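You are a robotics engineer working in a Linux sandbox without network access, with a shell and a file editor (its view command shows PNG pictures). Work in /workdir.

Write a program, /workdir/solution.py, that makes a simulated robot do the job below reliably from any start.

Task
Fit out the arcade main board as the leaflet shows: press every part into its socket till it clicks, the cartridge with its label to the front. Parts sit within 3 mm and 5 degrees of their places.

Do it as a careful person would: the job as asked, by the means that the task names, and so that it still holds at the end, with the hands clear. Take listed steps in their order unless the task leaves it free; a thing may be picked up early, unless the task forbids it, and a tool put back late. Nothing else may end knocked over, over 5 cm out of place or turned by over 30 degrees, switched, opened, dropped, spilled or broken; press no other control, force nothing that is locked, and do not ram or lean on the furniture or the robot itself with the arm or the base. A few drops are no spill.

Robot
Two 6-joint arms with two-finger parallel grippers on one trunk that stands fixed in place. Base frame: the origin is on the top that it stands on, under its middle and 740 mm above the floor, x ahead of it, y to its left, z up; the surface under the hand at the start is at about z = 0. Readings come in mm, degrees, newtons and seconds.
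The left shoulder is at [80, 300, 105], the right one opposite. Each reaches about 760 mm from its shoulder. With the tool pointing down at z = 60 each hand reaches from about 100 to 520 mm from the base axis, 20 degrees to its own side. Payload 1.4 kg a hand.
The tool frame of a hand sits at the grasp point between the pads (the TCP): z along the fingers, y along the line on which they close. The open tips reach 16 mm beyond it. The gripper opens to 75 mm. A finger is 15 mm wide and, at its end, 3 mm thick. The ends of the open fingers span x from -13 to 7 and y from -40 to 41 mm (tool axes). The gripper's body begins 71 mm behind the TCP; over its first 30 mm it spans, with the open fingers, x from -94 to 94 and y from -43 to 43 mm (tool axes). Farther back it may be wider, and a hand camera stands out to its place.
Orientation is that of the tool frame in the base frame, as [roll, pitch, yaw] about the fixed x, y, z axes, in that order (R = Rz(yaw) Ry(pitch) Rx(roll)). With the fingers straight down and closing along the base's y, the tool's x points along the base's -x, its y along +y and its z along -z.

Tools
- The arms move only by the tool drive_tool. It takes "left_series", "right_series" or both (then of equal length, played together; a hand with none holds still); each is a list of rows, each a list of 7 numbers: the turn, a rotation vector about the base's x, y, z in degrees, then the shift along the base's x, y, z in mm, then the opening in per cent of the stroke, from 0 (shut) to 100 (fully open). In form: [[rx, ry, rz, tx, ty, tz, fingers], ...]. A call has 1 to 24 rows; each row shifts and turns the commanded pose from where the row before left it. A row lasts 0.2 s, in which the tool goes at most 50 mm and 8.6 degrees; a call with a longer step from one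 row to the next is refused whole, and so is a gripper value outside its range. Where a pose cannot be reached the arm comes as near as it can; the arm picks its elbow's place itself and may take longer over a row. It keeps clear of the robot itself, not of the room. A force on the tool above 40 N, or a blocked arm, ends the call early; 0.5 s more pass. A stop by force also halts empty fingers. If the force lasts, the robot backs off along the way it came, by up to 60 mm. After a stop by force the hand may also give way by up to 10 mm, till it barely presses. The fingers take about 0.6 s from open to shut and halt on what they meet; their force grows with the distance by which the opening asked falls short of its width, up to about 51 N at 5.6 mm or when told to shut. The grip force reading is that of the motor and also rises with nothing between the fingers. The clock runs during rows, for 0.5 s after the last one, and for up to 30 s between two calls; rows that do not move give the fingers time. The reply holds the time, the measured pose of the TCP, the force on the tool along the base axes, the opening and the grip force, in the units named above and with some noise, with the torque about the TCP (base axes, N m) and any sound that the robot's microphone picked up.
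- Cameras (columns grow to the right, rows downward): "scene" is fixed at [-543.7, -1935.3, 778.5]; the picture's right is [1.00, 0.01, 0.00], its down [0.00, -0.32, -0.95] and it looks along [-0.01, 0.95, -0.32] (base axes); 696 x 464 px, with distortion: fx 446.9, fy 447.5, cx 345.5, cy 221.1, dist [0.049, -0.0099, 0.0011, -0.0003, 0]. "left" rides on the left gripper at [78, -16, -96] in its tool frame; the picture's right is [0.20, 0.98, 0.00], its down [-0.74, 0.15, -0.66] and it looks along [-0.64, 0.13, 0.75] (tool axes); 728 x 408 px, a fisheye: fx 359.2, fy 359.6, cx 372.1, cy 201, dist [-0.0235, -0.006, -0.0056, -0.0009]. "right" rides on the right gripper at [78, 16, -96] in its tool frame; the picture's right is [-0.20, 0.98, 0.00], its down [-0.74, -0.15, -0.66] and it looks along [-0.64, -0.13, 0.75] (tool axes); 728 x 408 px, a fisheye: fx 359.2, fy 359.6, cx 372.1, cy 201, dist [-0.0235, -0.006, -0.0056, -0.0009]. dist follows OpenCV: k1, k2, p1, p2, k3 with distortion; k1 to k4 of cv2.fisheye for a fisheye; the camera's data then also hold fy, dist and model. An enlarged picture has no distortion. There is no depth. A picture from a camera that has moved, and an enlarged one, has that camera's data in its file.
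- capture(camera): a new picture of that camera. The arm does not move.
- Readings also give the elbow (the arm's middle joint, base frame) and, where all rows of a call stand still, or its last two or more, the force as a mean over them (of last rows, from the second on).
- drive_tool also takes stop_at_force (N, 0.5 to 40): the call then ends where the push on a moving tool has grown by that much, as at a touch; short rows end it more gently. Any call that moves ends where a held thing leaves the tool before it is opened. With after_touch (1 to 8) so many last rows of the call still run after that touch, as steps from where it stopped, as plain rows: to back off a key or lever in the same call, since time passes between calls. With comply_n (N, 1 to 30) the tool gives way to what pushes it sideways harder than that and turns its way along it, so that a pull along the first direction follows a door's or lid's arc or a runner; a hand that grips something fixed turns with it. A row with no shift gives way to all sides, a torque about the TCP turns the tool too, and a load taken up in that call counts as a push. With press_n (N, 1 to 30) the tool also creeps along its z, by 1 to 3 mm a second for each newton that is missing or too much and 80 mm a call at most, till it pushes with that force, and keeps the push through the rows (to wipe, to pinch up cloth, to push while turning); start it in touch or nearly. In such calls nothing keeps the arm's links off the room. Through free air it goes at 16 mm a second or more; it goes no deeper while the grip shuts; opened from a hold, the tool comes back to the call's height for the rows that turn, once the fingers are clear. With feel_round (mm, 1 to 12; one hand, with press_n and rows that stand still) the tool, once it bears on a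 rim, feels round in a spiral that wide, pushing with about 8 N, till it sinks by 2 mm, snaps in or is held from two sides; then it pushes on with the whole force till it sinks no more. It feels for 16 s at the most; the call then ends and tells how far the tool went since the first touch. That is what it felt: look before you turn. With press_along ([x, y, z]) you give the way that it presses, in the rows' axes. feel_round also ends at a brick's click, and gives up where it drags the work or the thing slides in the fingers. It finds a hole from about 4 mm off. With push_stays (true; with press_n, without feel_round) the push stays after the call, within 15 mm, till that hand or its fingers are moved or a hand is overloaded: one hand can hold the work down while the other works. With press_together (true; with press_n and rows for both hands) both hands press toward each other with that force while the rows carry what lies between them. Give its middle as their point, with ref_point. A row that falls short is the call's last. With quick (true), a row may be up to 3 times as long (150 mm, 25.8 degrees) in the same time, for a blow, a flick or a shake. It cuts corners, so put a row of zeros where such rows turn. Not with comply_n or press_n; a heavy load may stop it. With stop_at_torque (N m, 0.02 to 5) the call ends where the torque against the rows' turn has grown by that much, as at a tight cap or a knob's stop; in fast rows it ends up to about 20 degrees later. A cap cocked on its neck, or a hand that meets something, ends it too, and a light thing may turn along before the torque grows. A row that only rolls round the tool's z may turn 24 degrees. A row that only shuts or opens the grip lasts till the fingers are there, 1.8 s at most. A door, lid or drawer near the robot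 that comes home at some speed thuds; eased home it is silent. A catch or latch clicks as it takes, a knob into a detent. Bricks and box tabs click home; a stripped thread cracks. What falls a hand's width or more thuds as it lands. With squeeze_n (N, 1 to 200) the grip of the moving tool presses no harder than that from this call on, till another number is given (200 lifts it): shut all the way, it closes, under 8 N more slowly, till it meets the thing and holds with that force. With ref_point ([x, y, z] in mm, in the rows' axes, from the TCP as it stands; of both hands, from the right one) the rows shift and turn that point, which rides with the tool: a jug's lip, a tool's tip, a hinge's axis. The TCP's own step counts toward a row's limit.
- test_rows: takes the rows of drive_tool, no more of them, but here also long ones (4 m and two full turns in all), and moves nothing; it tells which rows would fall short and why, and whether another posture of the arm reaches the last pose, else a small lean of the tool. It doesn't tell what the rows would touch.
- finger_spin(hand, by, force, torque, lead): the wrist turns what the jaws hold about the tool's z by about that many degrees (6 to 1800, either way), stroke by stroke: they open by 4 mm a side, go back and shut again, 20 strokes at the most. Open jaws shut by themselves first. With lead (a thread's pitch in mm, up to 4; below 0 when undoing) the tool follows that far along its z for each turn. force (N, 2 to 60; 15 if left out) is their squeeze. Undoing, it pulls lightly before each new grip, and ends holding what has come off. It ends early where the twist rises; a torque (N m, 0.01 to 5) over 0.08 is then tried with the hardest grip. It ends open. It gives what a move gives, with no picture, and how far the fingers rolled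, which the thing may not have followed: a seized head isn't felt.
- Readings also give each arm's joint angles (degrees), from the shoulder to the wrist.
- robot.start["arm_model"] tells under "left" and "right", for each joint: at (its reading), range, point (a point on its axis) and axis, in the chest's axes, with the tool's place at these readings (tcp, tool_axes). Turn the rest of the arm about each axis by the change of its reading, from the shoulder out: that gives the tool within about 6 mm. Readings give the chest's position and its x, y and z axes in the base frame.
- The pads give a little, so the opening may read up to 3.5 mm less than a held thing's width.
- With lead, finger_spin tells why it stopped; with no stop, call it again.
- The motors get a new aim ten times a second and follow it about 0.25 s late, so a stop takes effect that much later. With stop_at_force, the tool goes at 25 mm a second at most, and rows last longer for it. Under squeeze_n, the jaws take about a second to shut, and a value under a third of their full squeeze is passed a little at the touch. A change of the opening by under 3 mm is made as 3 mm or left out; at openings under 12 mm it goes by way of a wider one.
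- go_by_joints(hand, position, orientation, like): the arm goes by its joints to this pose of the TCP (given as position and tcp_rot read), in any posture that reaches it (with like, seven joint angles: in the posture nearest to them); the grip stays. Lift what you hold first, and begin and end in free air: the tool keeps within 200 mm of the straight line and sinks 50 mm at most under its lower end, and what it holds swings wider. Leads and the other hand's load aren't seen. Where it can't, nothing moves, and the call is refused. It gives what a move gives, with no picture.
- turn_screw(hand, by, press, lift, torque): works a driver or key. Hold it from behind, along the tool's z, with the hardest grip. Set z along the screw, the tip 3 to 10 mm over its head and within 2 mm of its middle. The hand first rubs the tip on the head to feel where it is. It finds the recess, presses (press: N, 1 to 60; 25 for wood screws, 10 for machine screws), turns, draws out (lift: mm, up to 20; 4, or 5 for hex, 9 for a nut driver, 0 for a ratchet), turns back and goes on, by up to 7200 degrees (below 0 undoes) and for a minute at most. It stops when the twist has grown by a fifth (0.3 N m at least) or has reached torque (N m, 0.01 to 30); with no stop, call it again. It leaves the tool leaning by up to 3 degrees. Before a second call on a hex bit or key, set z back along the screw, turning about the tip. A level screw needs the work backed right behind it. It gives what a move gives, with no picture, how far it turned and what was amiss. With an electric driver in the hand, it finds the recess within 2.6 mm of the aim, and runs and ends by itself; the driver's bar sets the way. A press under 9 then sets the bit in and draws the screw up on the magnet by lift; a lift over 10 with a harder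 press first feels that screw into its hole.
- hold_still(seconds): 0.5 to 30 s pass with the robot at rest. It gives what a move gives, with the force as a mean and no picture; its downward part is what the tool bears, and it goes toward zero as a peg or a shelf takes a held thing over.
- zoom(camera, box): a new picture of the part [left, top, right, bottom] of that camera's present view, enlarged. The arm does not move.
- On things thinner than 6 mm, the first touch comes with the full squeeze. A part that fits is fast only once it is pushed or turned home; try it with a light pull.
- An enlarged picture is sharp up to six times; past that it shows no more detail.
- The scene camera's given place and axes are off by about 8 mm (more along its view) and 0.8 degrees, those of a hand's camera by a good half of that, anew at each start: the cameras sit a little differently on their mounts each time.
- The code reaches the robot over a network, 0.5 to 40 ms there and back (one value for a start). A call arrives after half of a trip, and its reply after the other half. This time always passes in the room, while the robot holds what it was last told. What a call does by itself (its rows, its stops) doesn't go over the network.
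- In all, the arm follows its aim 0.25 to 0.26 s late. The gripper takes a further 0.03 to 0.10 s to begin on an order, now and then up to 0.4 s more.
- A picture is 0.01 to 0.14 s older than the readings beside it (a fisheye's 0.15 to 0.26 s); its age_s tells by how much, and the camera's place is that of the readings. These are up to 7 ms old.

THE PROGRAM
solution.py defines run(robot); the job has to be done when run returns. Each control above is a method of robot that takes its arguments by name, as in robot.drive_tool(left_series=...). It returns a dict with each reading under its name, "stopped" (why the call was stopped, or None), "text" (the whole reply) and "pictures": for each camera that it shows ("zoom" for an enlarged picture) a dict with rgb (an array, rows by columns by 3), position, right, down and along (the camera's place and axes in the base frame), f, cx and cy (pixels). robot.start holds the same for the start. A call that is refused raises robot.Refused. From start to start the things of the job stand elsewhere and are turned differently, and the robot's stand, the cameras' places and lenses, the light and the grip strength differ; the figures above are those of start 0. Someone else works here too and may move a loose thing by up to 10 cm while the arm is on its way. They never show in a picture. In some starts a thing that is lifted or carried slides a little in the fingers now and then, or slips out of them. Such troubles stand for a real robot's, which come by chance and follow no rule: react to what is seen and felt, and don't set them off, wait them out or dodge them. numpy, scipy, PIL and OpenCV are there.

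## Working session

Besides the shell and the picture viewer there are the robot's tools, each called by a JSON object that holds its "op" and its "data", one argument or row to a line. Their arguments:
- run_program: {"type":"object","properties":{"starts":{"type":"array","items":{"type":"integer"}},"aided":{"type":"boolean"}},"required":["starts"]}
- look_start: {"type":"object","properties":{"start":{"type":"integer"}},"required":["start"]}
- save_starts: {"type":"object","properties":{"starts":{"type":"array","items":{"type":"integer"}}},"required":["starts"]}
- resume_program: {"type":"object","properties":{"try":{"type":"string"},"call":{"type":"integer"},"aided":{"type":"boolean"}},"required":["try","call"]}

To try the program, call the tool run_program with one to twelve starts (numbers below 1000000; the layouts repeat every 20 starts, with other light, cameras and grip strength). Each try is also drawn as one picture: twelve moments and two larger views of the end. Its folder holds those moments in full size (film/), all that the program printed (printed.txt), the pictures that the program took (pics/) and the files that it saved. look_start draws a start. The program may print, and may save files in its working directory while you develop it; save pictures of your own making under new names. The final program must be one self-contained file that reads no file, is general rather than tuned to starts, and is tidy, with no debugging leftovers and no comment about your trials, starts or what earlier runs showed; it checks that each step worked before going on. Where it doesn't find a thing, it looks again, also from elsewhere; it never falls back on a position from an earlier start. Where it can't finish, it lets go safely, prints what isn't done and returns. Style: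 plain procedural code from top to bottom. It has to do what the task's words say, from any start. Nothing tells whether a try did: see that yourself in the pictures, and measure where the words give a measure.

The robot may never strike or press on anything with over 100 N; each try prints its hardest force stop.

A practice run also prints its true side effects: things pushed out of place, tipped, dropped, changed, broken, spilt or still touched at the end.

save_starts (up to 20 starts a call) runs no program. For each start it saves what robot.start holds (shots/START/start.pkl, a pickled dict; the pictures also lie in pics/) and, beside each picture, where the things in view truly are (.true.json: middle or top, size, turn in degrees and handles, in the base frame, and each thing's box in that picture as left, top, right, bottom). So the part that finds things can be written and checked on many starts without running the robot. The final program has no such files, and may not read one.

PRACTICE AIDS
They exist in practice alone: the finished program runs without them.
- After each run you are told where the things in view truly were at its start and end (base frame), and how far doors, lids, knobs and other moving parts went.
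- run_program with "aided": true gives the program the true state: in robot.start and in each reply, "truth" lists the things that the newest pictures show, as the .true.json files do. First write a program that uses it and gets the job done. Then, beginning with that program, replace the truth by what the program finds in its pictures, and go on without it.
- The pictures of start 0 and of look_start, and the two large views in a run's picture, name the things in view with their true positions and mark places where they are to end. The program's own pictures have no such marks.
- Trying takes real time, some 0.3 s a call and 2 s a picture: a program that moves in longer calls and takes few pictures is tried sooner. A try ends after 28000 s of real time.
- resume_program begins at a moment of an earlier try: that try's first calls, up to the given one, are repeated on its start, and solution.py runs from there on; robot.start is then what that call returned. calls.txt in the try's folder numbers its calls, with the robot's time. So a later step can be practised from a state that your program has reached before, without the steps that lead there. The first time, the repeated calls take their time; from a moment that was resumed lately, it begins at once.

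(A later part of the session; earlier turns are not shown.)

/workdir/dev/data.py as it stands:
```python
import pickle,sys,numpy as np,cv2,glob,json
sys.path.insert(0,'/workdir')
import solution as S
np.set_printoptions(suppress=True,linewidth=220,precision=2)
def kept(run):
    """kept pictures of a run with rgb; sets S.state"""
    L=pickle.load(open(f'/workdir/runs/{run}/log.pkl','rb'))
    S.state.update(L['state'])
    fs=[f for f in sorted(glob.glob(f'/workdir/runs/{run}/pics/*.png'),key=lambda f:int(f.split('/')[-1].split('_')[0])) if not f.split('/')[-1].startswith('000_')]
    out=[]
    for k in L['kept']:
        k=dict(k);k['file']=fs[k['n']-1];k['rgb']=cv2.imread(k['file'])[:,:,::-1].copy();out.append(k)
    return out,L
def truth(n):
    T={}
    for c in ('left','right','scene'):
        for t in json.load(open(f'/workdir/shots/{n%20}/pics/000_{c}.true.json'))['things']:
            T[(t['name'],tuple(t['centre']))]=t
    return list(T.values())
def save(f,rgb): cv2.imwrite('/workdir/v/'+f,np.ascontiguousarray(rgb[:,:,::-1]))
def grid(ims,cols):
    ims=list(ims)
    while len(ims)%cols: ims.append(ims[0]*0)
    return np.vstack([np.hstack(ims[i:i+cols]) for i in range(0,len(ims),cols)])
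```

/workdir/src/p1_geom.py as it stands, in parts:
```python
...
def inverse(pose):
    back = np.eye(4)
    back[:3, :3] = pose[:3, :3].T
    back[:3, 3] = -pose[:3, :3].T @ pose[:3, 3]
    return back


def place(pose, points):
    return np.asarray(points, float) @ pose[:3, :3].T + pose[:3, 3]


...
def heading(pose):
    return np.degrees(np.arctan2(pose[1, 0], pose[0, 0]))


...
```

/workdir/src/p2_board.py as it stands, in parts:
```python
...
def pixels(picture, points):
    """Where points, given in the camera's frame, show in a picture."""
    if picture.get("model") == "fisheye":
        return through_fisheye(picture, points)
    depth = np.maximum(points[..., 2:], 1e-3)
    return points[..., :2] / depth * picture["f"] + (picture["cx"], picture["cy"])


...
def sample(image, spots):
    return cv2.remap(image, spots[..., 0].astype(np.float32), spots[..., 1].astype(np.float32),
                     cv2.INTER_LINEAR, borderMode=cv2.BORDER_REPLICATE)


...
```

{"op": "run_program", "data": {
  "starts": [30,31,32,33,34,35,36,37,38,39]
}}

```text
start 30: the program ran to its end; ended at 117 s after 59 calls; force stops 0; side effects: none; picture: runs/009_start30/film.png
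truly, at the start (base frame, mm): arcade main board middle [255.0, -25.0, 16.0], turned -76.0 degrees; volume knob middle [320.0, -343.0, 14.0], turned -90.0 degrees; large heat sink middle [225.0, 193.0, 17.0], turned -90.0 degrees; memory card middle [336.0, 271.0, 21.0], turned -90.0 degrees; memory card middle [280.0, 271.0, 21.0], turned -90.0 degrees; sound card middle [220.0, 277.0, 23.0], turned -90.0 degrees; blue relay middle [210.0, -247.0, 20.0], turned -90.0 degrees; blue relay middle [210.0, -295.0, 20.0], turned -90.0 degrees; blue relay middle [210.0, -343.0, 20.0], turned -90.0 degrees; red fuse middle [280.0, -291.0, 16.0], turned 37.0 degrees; orange fuse middle [280.0, -244.0, 8.0], turned 135.0 degrees; terminal plug middle [304.0, -248.0, 17.0], turned -107.0 degrees; terminal plug middle [320.0, -295.0, 17.0], turned -90.0 degrees; wireless dongle middle [258.0, -343.0, 23.0], turned -90.0 degrees; game cartridge middle [315.0, 190.0, 36.0], turned -90.0 degrees; component tray middle [270.0, -295.0, 7.0], turned -90.0 degrees
truly, at the end (base frame, mm): arcade main board middle [255.0, -25.0, 16.0], turned -76.0 degrees; volume knob middle [320.0, -343.0, 14.0], turned -90.0 degrees; large heat sink middle [225.0, 193.0, 17.0], turned -90.0 degrees; memory card middle [336.0, 271.0, 21.0], turned -90.0 degrees; memory card middle [280.0, 271.0, 21.0], turned -90.0 degrees; sound card middle [220.0, 277.0, 23.0], turned -90.0 degrees; blue relay middle [210.0, -247.0, 20.0], turned -90.0 degrees; blue relay middle [210.0, -295.0, 20.0], turned -90.0 degrees; blue relay middle [210.0, -343.0, 20.0], turned -90.0 degrees; red fuse middle [280.0, -291.0, 16.0], turned 37.0 degrees; orange fuse middle [280.0, -244.0, 8.0], turned 135.0 degrees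; terminal plug middle [304.0, -248.0, 17.0], turned -107.0 degrees; terminal plug middle [320.0, -295.0, 17.0], turned -90.0 degrees; wireless dongle middle [258.0, -343.0, 23.0], turned -90.0 degrees; game cartridge middle [315.0, 190.0, 36.0], turned -90.0 degrees; yellow t-shirt middle [249.0, 467.0, 32.0], its own corners (two of the hem, then the upper outer ends) [[245.0, 546.0, 1.0], [253.0, 474.0, 1.0], [151.0, 418.0, 1.0], [326.0, 522.0, 1.0]], the middle of its top edge [227.0, 383.0, 5.0], 20% lying open
left vias [36, 23, 28, 32, 41, 29, 33]
tips [array([  6. , -39.6,  15.6]), array([ 5.5, 39.8, 15.6])]
rms 1.16
tray 0.72 [519.7 118.5] -94.5
right vias [41, 42, 31, 28, 33, 43, 28]
tips [array([  5.5, -40.2,  15.6]), array([ 5.1, 39.6, 15.6])]
rms 1.03
tray 0.63 [ 277.5 -288.6] -91.5
board [261.4 -20.5  15.6] -75.38816131517856

start 31: the program ran to its end; ended at 124 s after 59 calls; force stops 0; side effects: none; picture: runs/009_start31/film.png
truly, at the start (base frame, mm): arcade main board middle [362.0, -1.0, 16.0], turned -86.0 degrees; volume knob middle [345.0, -350.0, 14.0], turned 40.0 degrees; large heat sink middle [287.0, 198.0, 17.0], turned -93.0 degrees; memory card middle [402.0, 270.0, 21.0], turned -93.0 degrees; memory card middle [346.0, 273.0, 21.0], turned -93.0 degrees; sound card middle [287.0, 282.0, 23.0], turned -93.0 degrees; blue relay middle [285.0, -236.0, 20.0], turned 52.0 degrees; blue relay middle [260.0, -295.0, 20.0], turned -90.0 degrees; blue relay middle [260.0, -343.0, 20.0], turned -90.0 degrees; red fuse middle [308.0, -295.0, 16.0], turned -90.0 degrees; orange fuse middle [341.0, -295.0, 16.0], turned -67.0 degrees; terminal plug middle [370.0, -247.0, 17.0], turned -90.0 degrees; terminal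 plug middle [329.0, -253.0, 17.0], turned 59.0 degrees; wireless dongle middle [308.0, -343.0, 23.0], turned -90.0 degrees; game cartridge middle [377.0, 190.0, 36.0], turned -93.0 degrees; card tray middle [334.0, 238.0, 7.0], turned -93.0 degrees
truly, at the end (base frame, mm): arcade main board middle [362.0, -1.0, 16.0], turned -86.0 degrees; volume knob middle [345.0, -350.0, 14.0], turned 40.0 degrees; large heat sink middle [287.0, 198.0, 17.0], turned -93.0 degrees; memory card middle [402.0, 270.0, 21.0], turned -93.0 degrees; memory card middle [346.0, 273.0, 21.0], turned -93.0 degrees; sound card middle [287.0, 282.0, 23.0], turned -93.0 degrees; blue relay middle [285.0, -236.0, 20.0], turned 52.0 degrees; blue relay middle [260.0, -295.0, 20.0], turned -90.0 degrees; blue relay middle [260.0, -343.0, 20.0], turned -90.0 degrees; red fuse middle [308.0, -295.0, 16.0], turned -90.0 degrees; orange fuse middle [341.0, -295.0, 16.0], turned -67.0 degrees; terminal plug middle [370.0, -247.0, 17.0], turned -90.0 degrees; terminal plug middle [329.0, -253.0, 17.0], turned 59.0 degrees; wireless dongle middle [308.0, -343.0, 23.0], turned -90.0 degrees; game cartridge middle [377.0, 190.0, 36.0], turned -93.0 degrees; yellow t-shirt middle [299.0, 467.0, 32.0], its own corners (two of the hem, then the upper outer ends) [[295.0, 546.0, 1.0], [303.0, 474.0, 1.0], [201.0, 418.0, 1.0], [376.0, 522.0, 1.0]], the middle of its top edge [277.0, 383.0, 5.0], 20% lying open
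left vias [39, 35, 24, 28, 42, 34, 38]
tips [array([  5.1, -39. ,  15.6]), array([ 5.4, 39.2, 15.6])]
rms 0.59
tray 0.91 [335.  241.6] -93.0
right vias [42, 47, 33, 32, 38, 39, 29]
tips [array([  4.1, -38.8,  15.6]), array([ 4. , 40.6, 15.6])]
rms 0.72
tray 0.92 [ 328.5 -294.5] -90.0
board [367.9   0.   15.6] -86.22926267761319

start 32: the program ran to its end; ended at 122 s after 60 calls; force stops 0; side effects: none; picture: runs/009_start32/film.png
truly, at the start (base frame, mm): arcade main board middle [240.0, 17.0, 16.0], turned -94.0 degrees; volume knob middle [320.0, -293.0, 14.0], turned -90.0 degrees; large heat sink middle [225.0, 243.0, 17.0], turned -90.0 degrees; memory card middle [336.0, 321.0, 21.0], turned -90.0 degrees; memory card middle [280.0, 321.0, 21.0], turned -90.0 degrees; sound card middle [220.0, 327.0, 23.0], turned -90.0 degrees; blue relay middle [242.0, -252.0, 20.0], turned -98.0 degrees; blue relay middle [210.0, -293.0, 20.0], turned -90.0 degrees; red fuse middle [286.0, -215.0, 16.0], turned 80.0 degrees; orange fuse middle [258.0, -197.0, 16.0], turned -90.0 degrees; terminal plug middle [320.0, -197.0, 17.0], turned -90.0 degrees; terminal plug middle [320.0, -245.0, 17.0], turned -90.0 degrees; wireless dongle middle [258.0, -293.0, 23.0], turned -90.0 degrees; game cartridge middle [315.0, 240.0, 36.0], turned -90.0 degrees; card tray middle [270.0, 285.0, 7.0], turned -90.0 degrees; component tray middle [270.0, -245.0, 7.0], turned -90.0 degrees
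truly, at the end (base frame, mm): arcade main board middle [240.0, 17.0, 16.0], turned -94.0 degrees; volume knob middle [320.0, -293.0, 14.0], turned -90.0 degrees; large heat sink middle [225.0, 243.0, 17.0], turned -90.0 degrees; memory card middle [336.0, 321.0, 21.0], turned -90.0 degrees; memory card middle [280.0, 321.0, 21.0], turned -90.0 degrees; sound card middle [220.0, 327.0, 23.0], turned -90.0 degrees; blue relay middle [210.0, -197.0, 20.0], turned -90.0 degrees; blue relay middle [242.0, -252.0, 20.0], turned -98.0 degrees; blue relay middle [210.0, -293.0, 20.0], turned -90.0 degrees; red fuse middle [286.0, -215.0, 16.0], turned 80.0 degrees; orange fuse middle [258.0, -197.0, 16.0], turned -90.0 degrees; terminal plug middle [320.0, -197.0, 17.0], turned -90.0 degrees; terminal plug middle [320.0, -245.0, 17.0], turned -90.0 degrees; wireless dongle middle [258.0, -293.0, 23.0], turned -90.0 degrees; game cartridge middle [315.0, 240.0, 36.0], turned -90.0 degrees; card tray middle [270.0, 285.0, 7.0], turned -90.0 degrees
left vias [45, 33, 26, 33, 43, 33, 39]
tips [array([  5.7, -39.9,  15.6]), array([ 5.8, 38.1, 15.6])]
rms 0.7
tray 0.66 [527.3 374.7] -178.5
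right vias [41, 44, 29, 31, 40, 42, 29]
tips [array([  5. , -39.6,  15.6]), array([ 5.1, 39.2, 15.6])]
rms 0.67
tray 0.67 [ 532.5 -374. ] -180.0
board [224.1  16.9  15.6] -93.42688655411176

start 33: the program ran to its end; ended at 125 s after 59 calls; force stops 0; side effects: none; picture: runs/009_start33/film.png
truly, at the start (base frame, mm): arcade main board middle [401.0, -41.0, 16.0], turned -102.0 degrees; volume knob middle [420.0, -343.0, 14.0], turned -90.0 degrees; large heat sink middle [318.0, 214.0, 17.0], turned -110.0 degrees; memory card middle [449.0, 250.0, 21.0], turned -110.0 degrees; memory card middle [396.0, 269.0, 21.0], turned -110.0 degrees; sound card middle [341.0, 294.0, 23.0], turned -110.0 degrees; blue relay middle [310.0, -247.0, 20.0], turned -90.0 degrees; blue relay middle [310.0, -295.0, 20.0], turned -90.0 degrees; blue relay middle [310.0, -343.0, 20.0], turned -90.0 degrees; red fuse middle [373.0, -281.0, 16.0], turned -172.0 degrees; orange fuse middle [358.0, -247.0, 16.0], turned -90.0 degrees; terminal plug middle [370.0, -312.0, 17.0], turned -10.0 degrees; terminal plug middle [429.0, -271.0, 17.0], turned -110.0 degrees; wireless dongle middle [358.0, -343.0, 23.0], turned -90.0 degrees; game cartridge middle [402.0, 181.0, 36.0], turned -110.0 degrees; component tray middle [370.0, -295.0, 7.0], turned -90.0 degrees
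truly, at the end (base frame, mm): arcade main board middle [401.0, -41.0, 16.0], turned -102.0 degrees; volume knob middle [420.0, -343.0, 14.0], turned -90.0 degrees; large heat sink middle [318.0, 214.0, 17.0], turned -110.0 degrees; memory card middle [449.0, 250.0, 21.0], turned -110.0 degrees; memory card middle [396.0, 269.0, 21.0], turned -110.0 degrees; sound card middle [341.0, 294.0, 23.0], turned -110.0 degrees; blue relay middle [310.0, -247.0, 20.0], turned -90.0 degrees; blue relay middle [310.0, -295.0, 20.0], turned -90.0 degrees; blue relay middle [310.0, -343.0, 20.0], turned -90.0 degrees; red fuse middle [373.0, -281.0, 16.0], turned -172.0 degrees; orange fuse middle [358.0, -247.0, 16.0], turned -90.0 degrees; terminal plug middle [370.0, -312.0, 17.0], turned -10.0 degrees; terminal plug middle [429.0, -271.0, 17.0], turned -110.0 degrees; wireless dongle middle [358.0, -343.0, 23.0], turned -90.0 degrees; game cartridge middle [402.0, 181.0, 36.0], turned -110.0 degrees; yellow t-shirt middle [349.0, 467.0, 32.0], its own corners (two of the hem, then the upper outer ends) [[345.0, 546.0, 1.0], [353.0, 474.0, 1.0], [251.0, 418.0, 1.0], [426.0, 522.0, 1.0]], the middle of its top edge [327.0, 383.0, 5.0], 20% lying open
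left vias [42, 36, 23, 35, 42, 31, 34]
tips [array([  6.2, -40.1,  15.6]), array([ 6.4, 37.9, 15.6])]
rms 0.88
tray 0.91 [361.8 251.1] -108.0
right vias [37, 48, 28, 33, 34, 40, 27]
tips [array([  3.4, -41.3,  15.6]), array([ 3.2, 39.7, 15.6])]
rms 0.85
tray 0.91 [ 366. -289.] -88.5
board [397.  -34.7  15.6] -101.72300768537023

start 34: the program ran to its end; ended at 125 s after 59 calls; force stops 0; side effects: none; picture: runs/009_start34/film.png
truly, at the start (base frame, mm): arcade main board middle [352.0, -16.0, 16.0], turned -78.0 degrees; volume knob middle [420.0, -343.0, 14.0], turned -90.0 degrees; large heat sink middle [325.0, 193.0, 17.0], turned -90.0 degrees; memory card middle [436.0, 271.0, 21.0], turned -90.0 degrees; memory card middle [380.0, 271.0, 21.0], turned -90.0 degrees; sound card middle [320.0, 277.0, 23.0], turned -90.0 degrees; blue relay middle [310.0, -247.0, 20.0], turned -90.0 degrees; blue relay middle [310.0, -295.0, 20.0], turned -90.0 degrees; blue relay middle [310.0, -343.0, 20.0], turned -90.0 degrees; red fuse middle [386.0, -354.0, 16.0], turned 103.0 degrees; orange fuse middle [358.0, -247.0, 16.0], turned -90.0 degrees; terminal plug middle [398.0, -245.0, 17.0], turned -17.0 degrees; terminal plug middle [404.0, -313.0, 17.0], turned 1.0 degrees; wireless dongle middle [358.0, -343.0, 23.0], turned -90.0 degrees; game cartridge middle [415.0, 190.0, 36.0], turned -90.0 degrees; component tray middle [370.0, -295.0, 7.0], turned -90.0 degrees
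truly, at the end (base frame, mm): arcade main board middle [352.0, -16.0, 16.0], turned -78.0 degrees; volume knob middle [420.0, -343.0, 14.0], turned -90.0 degrees; large heat sink middle [325.0, 193.0, 17.0], turned -90.0 degrees; memory card middle [436.0, 271.0, 21.0], turned -90.0 degrees; memory card middle [380.0, 271.0, 21.0], turned -90.0 degrees; sound card middle [320.0, 277.0, 23.0], turned -90.0 degrees; blue relay middle [310.0, -247.0, 20.0], turned -90.0 degrees; blue relay middle [310.0, -295.0, 20.0], turned -90.0 degrees; blue relay middle [310.0, -343.0, 20.0], turned -90.0 degrees; red fuse middle [386.0, -354.0, 16.0], turned 103.0 degrees; orange fuse middle [358.0, -247.0, 16.0], turned -90.0 degrees; terminal plug middle [398.0, -245.0, 17.0], turned -17.0 degrees; terminal plug middle [404.0, -313.0, 17.0], turned 1.0 degrees; wireless dongle middle [358.0, -343.0, 23.0], turned -90.0 degrees; game cartridge middle [415.0, 190.0, 36.0], turned -90.0 degrees; yellow t-shirt middle [349.0, 467.0, 32.0], its own corners (two of the hem, then the upper outer ends) [[345.0, 546.0, 1.0], [353.0, 474.0, 1.0], [251.0, 418.0, 1.0], [426.0, 522.0, 1.0]], the middle of its top edge [327.0, 383.0, 5.0], 20% lying open
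left vias [39, 31, 27, 35, 40, 30, 35]
tips [array([  6.2, -39.9,  15.6]), array([ 6.5, 38.4, 15.6])]
rms 0.85
tray 0.93 [352.6 233.9] -91.5
right vias [41, 43, 34, 29, 32, 38, 30]
tips [array([  5.2, -39.6,  15.6]), array([ 5.6, 39.2, 15.6])]
rms 0.86
tray 0.93 [ 364.5 -289.1] -88.5
board [347.1  -7.2  15.6] -76.60705285657161

start 35: the program ran to its end; ended at 123 s after 58 calls; force stops 0; side effects: none; picture: runs/009_start35/film.png
truly, at the start (base frame, mm): arcade main board middle [329.0, 14.0, 16.0], turned 172.0 degrees; volume knob middle [420.0, -293.0, 14.0], turned -90.0 degrees; large heat sink middle [335.0, 232.0, 17.0], turned -87.0 degrees; memory card middle [442.0, 315.0, 21.0], turned -87.0 degrees; memory card middle [386.0, 313.0, 21.0], turned -87.0 degrees; sound card middle [325.0, 316.0, 23.0], turned -87.0 degrees; blue relay middle [310.0, -197.0, 20.0], turned -90.0 degrees; blue relay middle [310.0, -245.0, 20.0], turned -90.0 degrees; blue relay middle [310.0, -293.0, 20.0], turned -90.0 degrees; red fuse middle [387.0, -273.0, 16.0], turned -74.0 degrees; orange fuse middle [382.0, -189.0, 16.0], turned -161.0 degrees; terminal plug middle [420.0, -197.0, 17.0], turned -90.0 degrees; terminal plug middle [420.0, -245.0, 17.0], turned -90.0 degrees; wireless dongle middle [358.0, -293.0, 23.0], turned -90.0 degrees; game cartridge middle [425.0, 233.0, 36.0], turned -87.0 degrees; card tray middle [378.0, 276.0, 7.0], turned -87.0 degrees
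truly, at the end (base frame, mm): arcade main board middle [329.0, 14.0, 16.0], turned 172.0 degrees; volume knob middle [420.0, -293.0, 14.0], turned -90.0 degrees; large heat sink middle [335.0, 232.0, 17.0], turned -87.0 degrees; memory card middle [442.0, 315.0, 21.0], turned -87.0 degrees; memory card middle [386.0, 313.0, 21.0], turned -87.0 degrees; sound card middle [325.0, 316.0, 23.0], turned -87.0 degrees; blue relay middle [310.0, -197.0, 20.0], turned -90.0 degrees; blue relay middle [310.0, -245.0, 20.0], turned -90.0 degrees; blue relay middle [310.0, -293.0, 20.0], turned -90.0 degrees; red fuse middle [387.0, -273.0, 16.0], turned -74.0 degrees; orange fuse middle [382.0, -189.0, 16.0], turned -161.0 degrees; terminal plug middle [420.0, -197.0, 17.0], turned -90.0 degrees; terminal plug middle [420.0, -245.0, 17.0], turned -90.0 degrees; wireless dongle middle [358.0, -293.0, 23.0], turned -90.0 degrees; game cartridge middle [425.0, 233.0, 36.0], turned -87.0 degrees; yellow t-shirt middle [349.0, 517.0, 32.0], its own corners (two of the hem, then the upper outer ends) [[345.0, 596.0, 1.0], [353.0, 524.0, 1.0], [251.0, 468.0, 1.0], [426.0, 572.0, 1.0]], the middle of its top edge [327.0, 433.0, 5.0], 20% lying open
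left vias [45, 48, 28, 40, 41, 31, 34]
tips [array([  5.5, -40.1,  15.6]), array([ 5. , 39.4, 15.6])]
rms 0.86
tray 0.92 [384.8 274.9] -87.0
right vias [47, 42, 29, 40, 40, 39, 39]
tips [array([  4.4, -41. ,  15.6]), array([ 4. , 39.9, 15.6])]
rms 0.92
tray 0.92 [ 367.5 -249.5] -90.0
board [336.6   9.4  15.6] 171.31918281976323

start 36: the program ran to its end; ended at 124 s after 58 calls; force stops 0; side effects: none; picture: runs/009_start36/film.png
truly, at the start (base frame, mm): arcade main board middle [389.0, -42.0, 16.0], turned 105.0 degrees; volume knob middle [397.0, -333.0, 14.0], turned 169.0 degrees; large heat sink middle [330.0, 176.0, 17.0], turned -89.0 degrees; memory card middle [439.0, 257.0, 21.0], turned -89.0 degrees; memory card middle [383.0, 255.0, 21.0], turned -89.0 degrees; sound card middle [323.0, 260.0, 23.0], turned -89.0 degrees; blue relay middle [310.0, -247.0, 20.0], turned -90.0 degrees; blue relay middle [310.0, -295.0, 20.0], turned -90.0 degrees; blue relay middle [310.0, -343.0, 20.0], turned -90.0 degrees; red fuse middle [342.0, -247.0, 16.0], turned -110.0 degrees; orange fuse middle [392.0, -298.0, 16.0], turned -106.0 degrees; terminal plug middle [420.0, -247.0, 17.0], turned -90.0 degrees; terminal plug middle [393.0, -242.0, 17.0], turned 91.0 degrees; wireless dongle middle [358.0, -343.0, 23.0], turned -90.0 degrees; game cartridge middle [420.0, 175.0, 36.0], turned -89.0 degrees; component tray middle [370.0, -295.0, 7.0], turned -90.0 degrees
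truly, at the end (base frame, mm): arcade main board middle [389.0, -42.0, 16.0], turned 105.0 degrees; volume knob middle [397.0, -333.0, 14.0], turned 169.0 degrees; large heat sink middle [330.0, 176.0, 17.0], turned -89.0 degrees; memory card middle [439.0, 257.0, 21.0], turned -89.0 degrees; memory card middle [383.0, 255.0, 21.0], turned -89.0 degrees; sound card middle [323.0, 260.0, 23.0], turned -89.0 degrees; blue relay middle [310.0, -247.0, 20.0], turned -90.0 degrees; blue relay middle [310.0, -295.0, 20.0], turned -90.0 degrees; blue relay middle [310.0, -343.0, 20.0], turned -90.0 degrees; red fuse middle [342.0, -247.0, 16.0], turned -110.0 degrees; orange fuse middle [392.0, -298.0, 16.0], turned -106.0 degrees; terminal plug middle [420.0, -247.0, 17.0], turned -90.0 degrees; terminal plug middle [393.0, -242.0, 17.0], turned 91.0 degrees; wireless dongle middle [358.0, -343.0, 23.0], turned -90.0 degrees; game cartridge middle [420.0, 175.0, 36.0], turned -89.0 degrees; yellow t-shirt middle [349.0, 467.0, 32.0], its own corners (two of the hem, then the upper outer ends) [[345.0, 546.0, 1.0], [353.0, 474.0, 1.0], [251.0, 418.0, 1.0], [426.0, 522.0, 1.0]], the middle of its top edge [327.0, 383.0, 5.0], 20% lying open
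left vias [37, 40, 32, 32, 38, 29, 26]
tips [array([  7.2, -39. ,  15.6]), array([ 7.2, 38.7, 15.6])]
rms 0.89
tray 0.93 [363. 221.] -90.0
right vias [44, 42, 26, 31, 35, 32, 37]
tips [array([  5.7, -40. ,  15.6]), array([ 6. , 39.6, 15.6])]
rms 1.0
tray 0.93 [ 358.5 -294.5] -90.0
board [382.5 -42.4  15.6] 104.72466159411694

start 37: the program ran to its end; ended at 121 s after 58 calls; force stops 0; side effects: none; picture: runs/009_start37/film.png
truly, at the start (base frame, mm): arcade main board middle [312.0, -39.0, 16.0], turned -84.0 degrees; volume knob middle [370.0, -343.0, 14.0], turned -90.0 degrees; large heat sink middle [278.0, 204.0, 17.0], turned -94.0 degrees; memory card middle [394.0, 274.0, 21.0], turned -94.0 degrees; memory card middle [338.0, 278.0, 21.0], turned -94.0 degrees; sound card middle [279.0, 288.0, 23.0], turned -94.0 degrees; blue relay middle [260.0, -247.0, 20.0], turned -90.0 degrees; blue relay middle [260.0, -295.0, 20.0], turned -90.0 degrees; blue relay middle [260.0, -343.0, 20.0], turned -90.0 degrees; red fuse middle [308.0, -295.0, 16.0], turned -90.0 degrees; orange fuse middle [308.0, -247.0, 16.0], turned -90.0 degrees; terminal plug middle [370.0, -247.0, 17.0], turned -90.0 degrees; terminal plug middle [342.0, -285.0, 17.0], turned -180.0 degrees; wireless dongle middle [308.0, -343.0, 23.0], turned -90.0 degrees; game cartridge middle [367.0, 195.0, 36.0], turned -94.0 degrees; card tray middle [326.0, 243.0, 7.0], turned -94.0 degrees
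truly, at the end (base frame, mm): arcade main board middle [312.0, -39.0, 16.0], turned -84.0 degrees; volume knob middle [370.0, -343.0, 14.0], turned -90.0 degrees; large heat sink middle [278.0, 204.0, 17.0], turned -94.0 degrees; memory card middle [394.0, 274.0, 21.0], turned -94.0 degrees; memory card middle [338.0, 278.0, 21.0], turned -94.0 degrees; sound card middle [279.0, 288.0, 23.0], turned -94.0 degrees; blue relay middle [260.0, -247.0, 20.0], turned -90.0 degrees; blue relay middle [260.0, -295.0, 20.0], turned -90.0 degrees; blue relay middle [260.0, -343.0, 20.0], turned -90.0 degrees; red fuse middle [308.0, -295.0, 16.0], turned -90.0 degrees; orange fuse middle [308.0, -247.0, 16.0], turned -90.0 degrees; terminal plug middle [370.0, -247.0, 17.0], turned -90.0 degrees; terminal plug middle [342.0, -285.0, 17.0], turned -180.0 degrees; wireless dongle middle [308.0, -343.0, 23.0], turned -90.0 degrees; game cartridge middle [367.0, 195.0, 36.0], turned -94.0 degrees; yellow t-shirt middle [299.0, 467.0, 32.0], its own corners (two of the hem, then the upper outer ends) [[295.0, 546.0, 1.0], [303.0, 474.0, 1.0], [201.0, 418.0, 1.0], [376.0, 522.0, 1.0]], the middle of its top edge [277.0, 383.0, 5.0], 20% lying open
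left vias [37, 26, 25, 33, 38, 28, 34]
tips [array([  6.7, -38.4,  15.6]), array([ 6.3, 39.7, 15.6])]
rms 0.85
tray 0.69 [351.7 240.1] -94.5
right vias [49, 49, 30, 31, 33, 40, 28]
tips [array([  5.7, -38.6,  15.6]), array([ 5.8, 40.3, 15.6])]
rms 0.95
tray 0.67 [ 301.3 -298.3] -91.5
board [297.9 -43.6  15.6] -85.45060497252092

start 38: the program ran to its end; ended at 123 s after 59 calls; force stops 0; side effects: none; picture: runs/009_start38/film.png
truly, at the start (base frame, mm): arcade main board middle [378.0, -51.0, 16.0], turned -99.0 degrees; volume knob middle [395.0, -346.0, 14.0], turned -99.0 degrees; large heat sink middle [322.0, 202.0, 17.0], turned -97.0 degrees; memory card middle [442.0, 265.0, 21.0], turned -97.0 degrees; memory card middle [387.0, 272.0, 21.0], turned -97.0 degrees; sound card middle [328.0, 286.0, 23.0], turned -97.0 degrees; blue relay middle [310.0, -247.0, 20.0], turned -90.0 degrees; blue relay middle [310.0, -295.0, 20.0], turned -90.0 degrees; blue relay middle [310.0, -343.0, 20.0], turned -90.0 degrees; red fuse middle [358.0, -295.0, 16.0], turned -90.0 degrees; orange fuse middle [358.0, -247.0, 16.0], turned -90.0 degrees; terminal plug middle [420.0, -247.0, 17.0], turned -90.0 degrees; terminal plug middle [420.0, -295.0, 17.0], turned -90.0 degrees; wireless dongle middle [358.0, -343.0, 23.0], turned -90.0 degrees; game cartridge middle [411.0, 188.0, 36.0], turned -97.0 degrees; component tray middle [370.0, -295.0, 7.0], turned -90.0 degrees
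truly, at the end (base frame, mm): arcade main board middle [378.0, -51.0, 16.0], turned -99.0 degrees; volume knob middle [395.0, -346.0, 14.0], turned -99.0 degrees; large heat sink middle [322.0, 202.0, 17.0], turned -97.0 degrees; memory card middle [442.0, 265.0, 21.0], turned -97.0 degrees; memory card middle [387.0, 272.0, 21.0], turned -97.0 degrees; sound card middle [328.0, 286.0, 23.0], turned -97.0 degrees; blue relay middle [310.0, -247.0, 20.0], turned -90.0 degrees; blue relay middle [310.0, -295.0, 20.0], turned -90.0 degrees; blue relay middle [310.0, -343.0, 20.0], turned -90.0 degrees; red fuse middle [358.0, -295.0, 16.0], turned -90.0 degrees; orange fuse middle [358.0, -247.0, 16.0], turned -90.0 degrees; terminal plug middle [420.0, -247.0, 17.0], turned -90.0 degrees; terminal plug middle [420.0, -295.0, 17.0], turned -90.0 degrees; wireless dongle middle [358.0, -343.0, 23.0], turned -90.0 degrees; game cartridge middle [411.0, 188.0, 36.0], turned -97.0 degrees; yellow t-shirt middle [349.0, 467.0, 32.0], its own corners (two of the hem, then the upper outer ends) [[345.0, 546.0, 1.0], [353.0, 474.0, 1.0], [251.0, 418.0, 1.0], [426.0, 522.0, 1.0]], the middle of its top edge [327.0, 383.0, 5.0], 20% lying open
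left vias [36, 33, 24, 29, 41, 27, 32]
tips [array([  5.7, -39.2,  15.6]), array([ 5.6, 40.1, 15.6])]
rms 1.13
tray 0.92 [354.7 247.3] -97.5
right vias [40, 44, 30, 31, 30, 34, 27]
tips [array([  6.2, -38.9,  15.6]), array([ 5.4, 40.1, 15.6])]
rms 0.99
tray 0.91 [ 359.9 -287.7] -88.5
board [369.6 -43.6  15.6] -97.91511044802752

start 39: the program ran to its end; ended at 123 s after 59 calls; force stops 0; side effects: none; picture: runs/009_start39/film.png
truly, at the start (base frame, mm): arcade main board middle [333.0, -34.0, 16.0], turned 21.0 degrees; volume knob middle [420.0, -343.0, 14.0], turned -90.0 degrees; large heat sink middle [335.0, 188.0, 17.0], turned -90.0 degrees; memory card middle [446.0, 265.0, 21.0], turned -90.0 degrees; memory card middle [390.0, 266.0, 21.0], turned -90.0 degrees; sound card middle [330.0, 272.0, 23.0], turned -90.0 degrees; blue relay middle [310.0, -247.0, 20.0], turned -90.0 degrees; blue relay middle [310.0, -295.0, 20.0], turned -90.0 degrees; blue relay middle [310.0, -343.0, 20.0], turned -90.0 degrees; red fuse middle [343.0, -278.0, 16.0], turned 145.0 degrees; orange fuse middle [358.0, -247.0, 16.0], turned -90.0 degrees; terminal plug middle [386.0, -310.0, 17.0], turned -178.0 degrees; terminal plug middle [387.0, -275.0, 17.0], turned 67.0 degrees; wireless dongle middle [358.0, -343.0, 23.0], turned -90.0 degrees; game cartridge middle [424.0, 185.0, 36.0], turned -90.0 degrees; component tray middle [370.0, -295.0, 7.0], turned -90.0 degrees
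truly, at the end (base frame, mm): arcade main board middle [333.0, -34.0, 16.0], turned 21.0 degrees; volume knob middle [420.0, -343.0, 14.0], turned -90.0 degrees; large heat sink middle [335.0, 188.0, 17.0], turned -90.0 degrees; memory card middle [446.0, 265.0, 21.0], turned -90.0 degrees; memory card middle [390.0, 266.0, 21.0], turned -90.0 degrees; sound card middle [330.0, 272.0, 23.0], turned -90.0 degrees; blue relay middle [310.0, -247.0, 20.0], turned -90.0 degrees; blue relay middle [310.0, -295.0, 20.0], turned -90.0 degrees; blue relay middle [310.0, -343.0, 20.0], turned -90.0 degrees; red fuse middle [343.0, -278.0, 16.0], turned 145.0 degrees; orange fuse middle [358.0, -247.0, 16.0], turned -90.0 degrees; terminal plug middle [386.0, -310.0, 17.0], turned -178.0 degrees; terminal plug middle [387.0, -275.0, 17.0], turned 67.0 degrees; wireless dongle middle [358.0, -343.0, 23.0], turned -90.0 degrees; game cartridge middle [424.0, 185.0, 36.0], turned -90.0 degrees; yellow t-shirt middle [349.0, 467.0, 32.0], its own corners (two of the hem, then the upper outer ends) [[345.0, 546.0, 1.0], [353.0, 474.0, 1.0], [251.0, 418.0, 1.0], [426.0, 522.0, 1.0]], the middle of its top edge [327.0, 383.0, 5.0], 20% lying open
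left vias [33, 29, 35, 33, 43, 36, 28]
tips [array([  5. , -39.3,  15.6]), array([ 5.1, 39.6, 15.6])]
rms 0.99
tray 0.92 [371.9 225.9] -91.5
right vias [38, 41, 23, 34, 41, 37, 32]
tips [array([  3.4, -40.2,  15.6]), array([ 4. , 40.8, 15.6])]
rms 1.03
tray 0.92 [ 357. -296.] -90.0
board [327.  -37.   15.6] 20.115851207100643
```

```bash
cd /workdir/dev; ls ../runs | tr '\n' ' '; cat > c5.py <<'E'
from data import *
import os
def run(n): return os.path.basename(glob.glob(f'/workdir/runs/*_start{n}')[0])
ims=[]
for n in (22,24,27,30,32,37):
    K,L=kept(run(n))
    for p in K:
        if p['tag']=='over': ims.append(cv2.resize(p['rgb'][::-1,::-1],(250,250),interpolation=cv2.INTER_AREA))
save('a.png',grid(ims,4))
K,L=kept(run(26))
for p in K:
    if p['tag']=='cal': print(p['hand'],p['board'][:3,3],S.heading(p['board']).round(1))
E
python3 c5.py
```

```text
002_start1 003_start0 004_start0 005_start0 006_start12 007_start14 007_start6 008_start20 008_start21 008_start22 008_start23 008_start24 008_start25 008_start26 008_start27 008_start28 008_start29 009_start30 009_start31 009_start32 009_start33 009_start34 009_start35 009_start36 009_start37 009_start38 009_start39 left [368.58 -25.39  10.72] 80.3
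left [375.08 -26.51  15.17] 80.3
left [375.08 -20.86  13.81] 80.4
left [330.99   7.99  15.73] 79.5
left [332.7    8.3   17.12] 79.4
left [329.43  10.47  14.76] 79.5
left [331.04  11.35  16.06] 79.6
right [320.82   4.4   11.67] 78.4
right [319.11   2.93  14.85] 81.2
right [319.14   1.94  14.55] 81.1
right [318.41  -2.53  17.24] 81.2
right [321.16  -3.65  16.13] 81.0
right [320.56  -3.89  15.7 ] 81.1
right [317.06   0.3   16.75] 81.1
```

View /workdir/v/a.png

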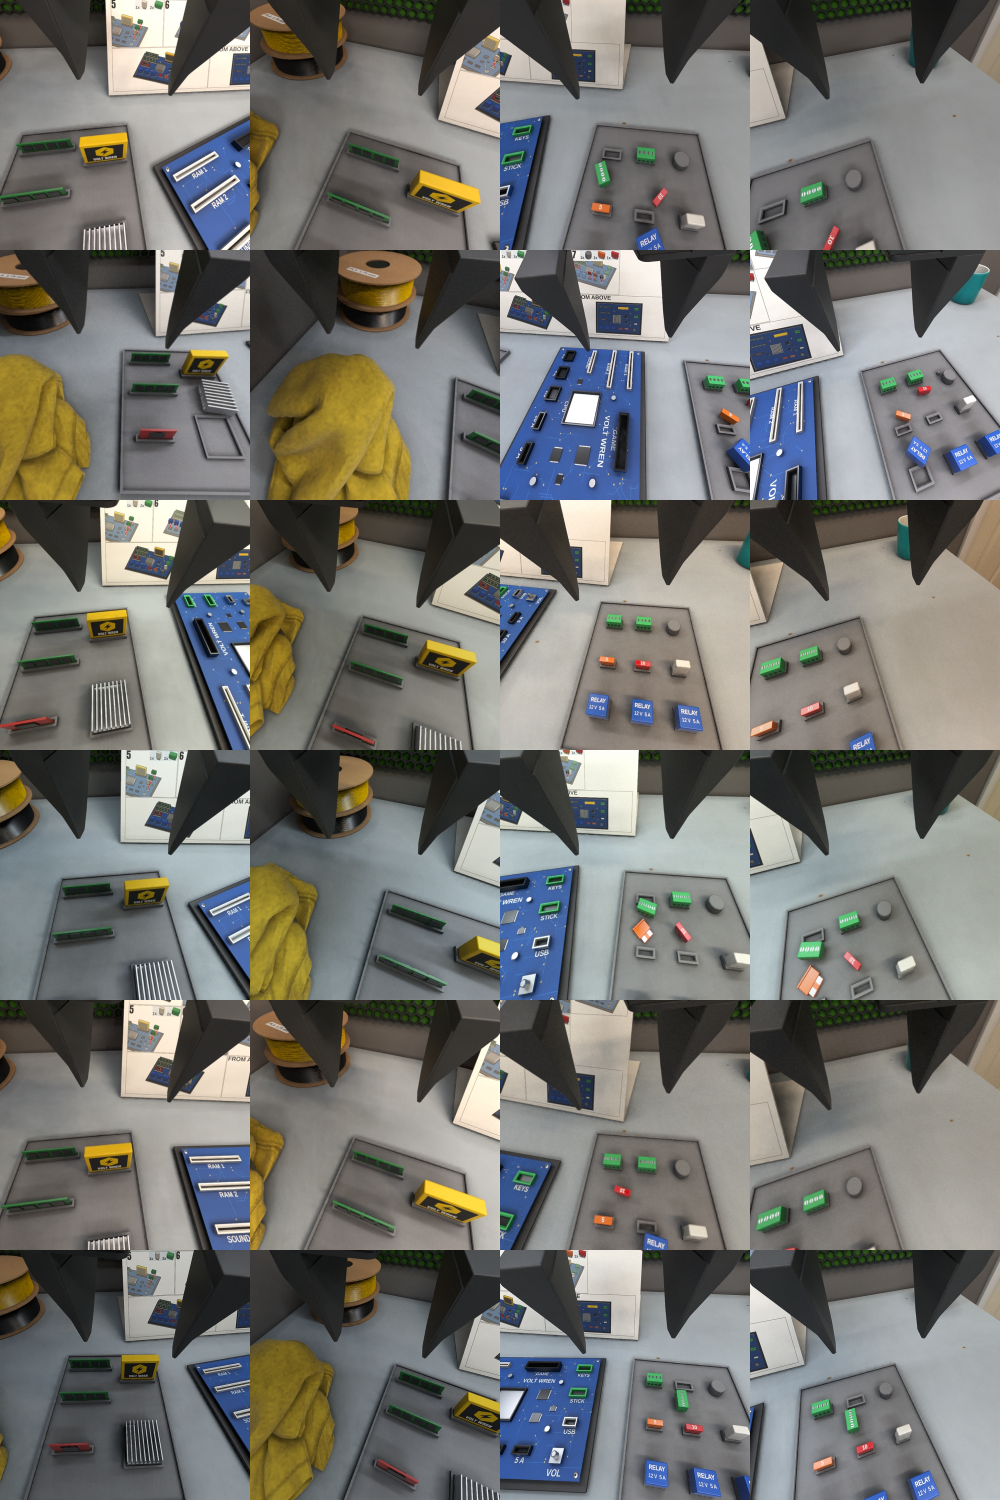

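```bash
cd /workdir/dev; cat >> data.py <<'E'
import os
def run(n): return os.path.basename(sorted(glob.glob(f'/workdir/runs/*_start{n}'))[-1])
def survey(n):
    """tray views of a survey run with the truth moved into the frame of each hand's pictures"""
    K,L=kept(run(n))
    T=[t for t in truth(n)]
    return K,L,T
E
cat > c6.py <<'E'
from data import *
ims=[]
for n in (20,21,24,25,26,28,29,31,33,36):
    K,L,T=survey(n)
    for name,h,half in (('large heat sink','left',42),('wireless dongle','right',34),('volume knob','right',34)):
        t=[t for t in T if t['name']==name]
        V=[p for p in K if p['hand']==h and p['tag']=='tray']
        for p in V[:2] if name!='large heat sink' else V[:3]:
            im=np.zeros((170,170,3),np.uint8)
            if t:
                c=np.array(t[0]['centre'])+np.r_[(L['state']['board'][:2,3]-truth(n)[0]['centre'][:2])*(n!=26),0]
                q=S.place(S.inverse(p['camera']),c);u=S.pixels(p,q);s=half*p['f']/q[2]
                g=np.dstack(np.meshgrid(np.linspace(s,-s,170),np.linspace(s,-s,170)))+u
                im=S.sample(p['rgb'],g)
            ims.append(im)
save('a.png',grid(ims,7))
E
python3 c6.py
```

```text
(no output)
```

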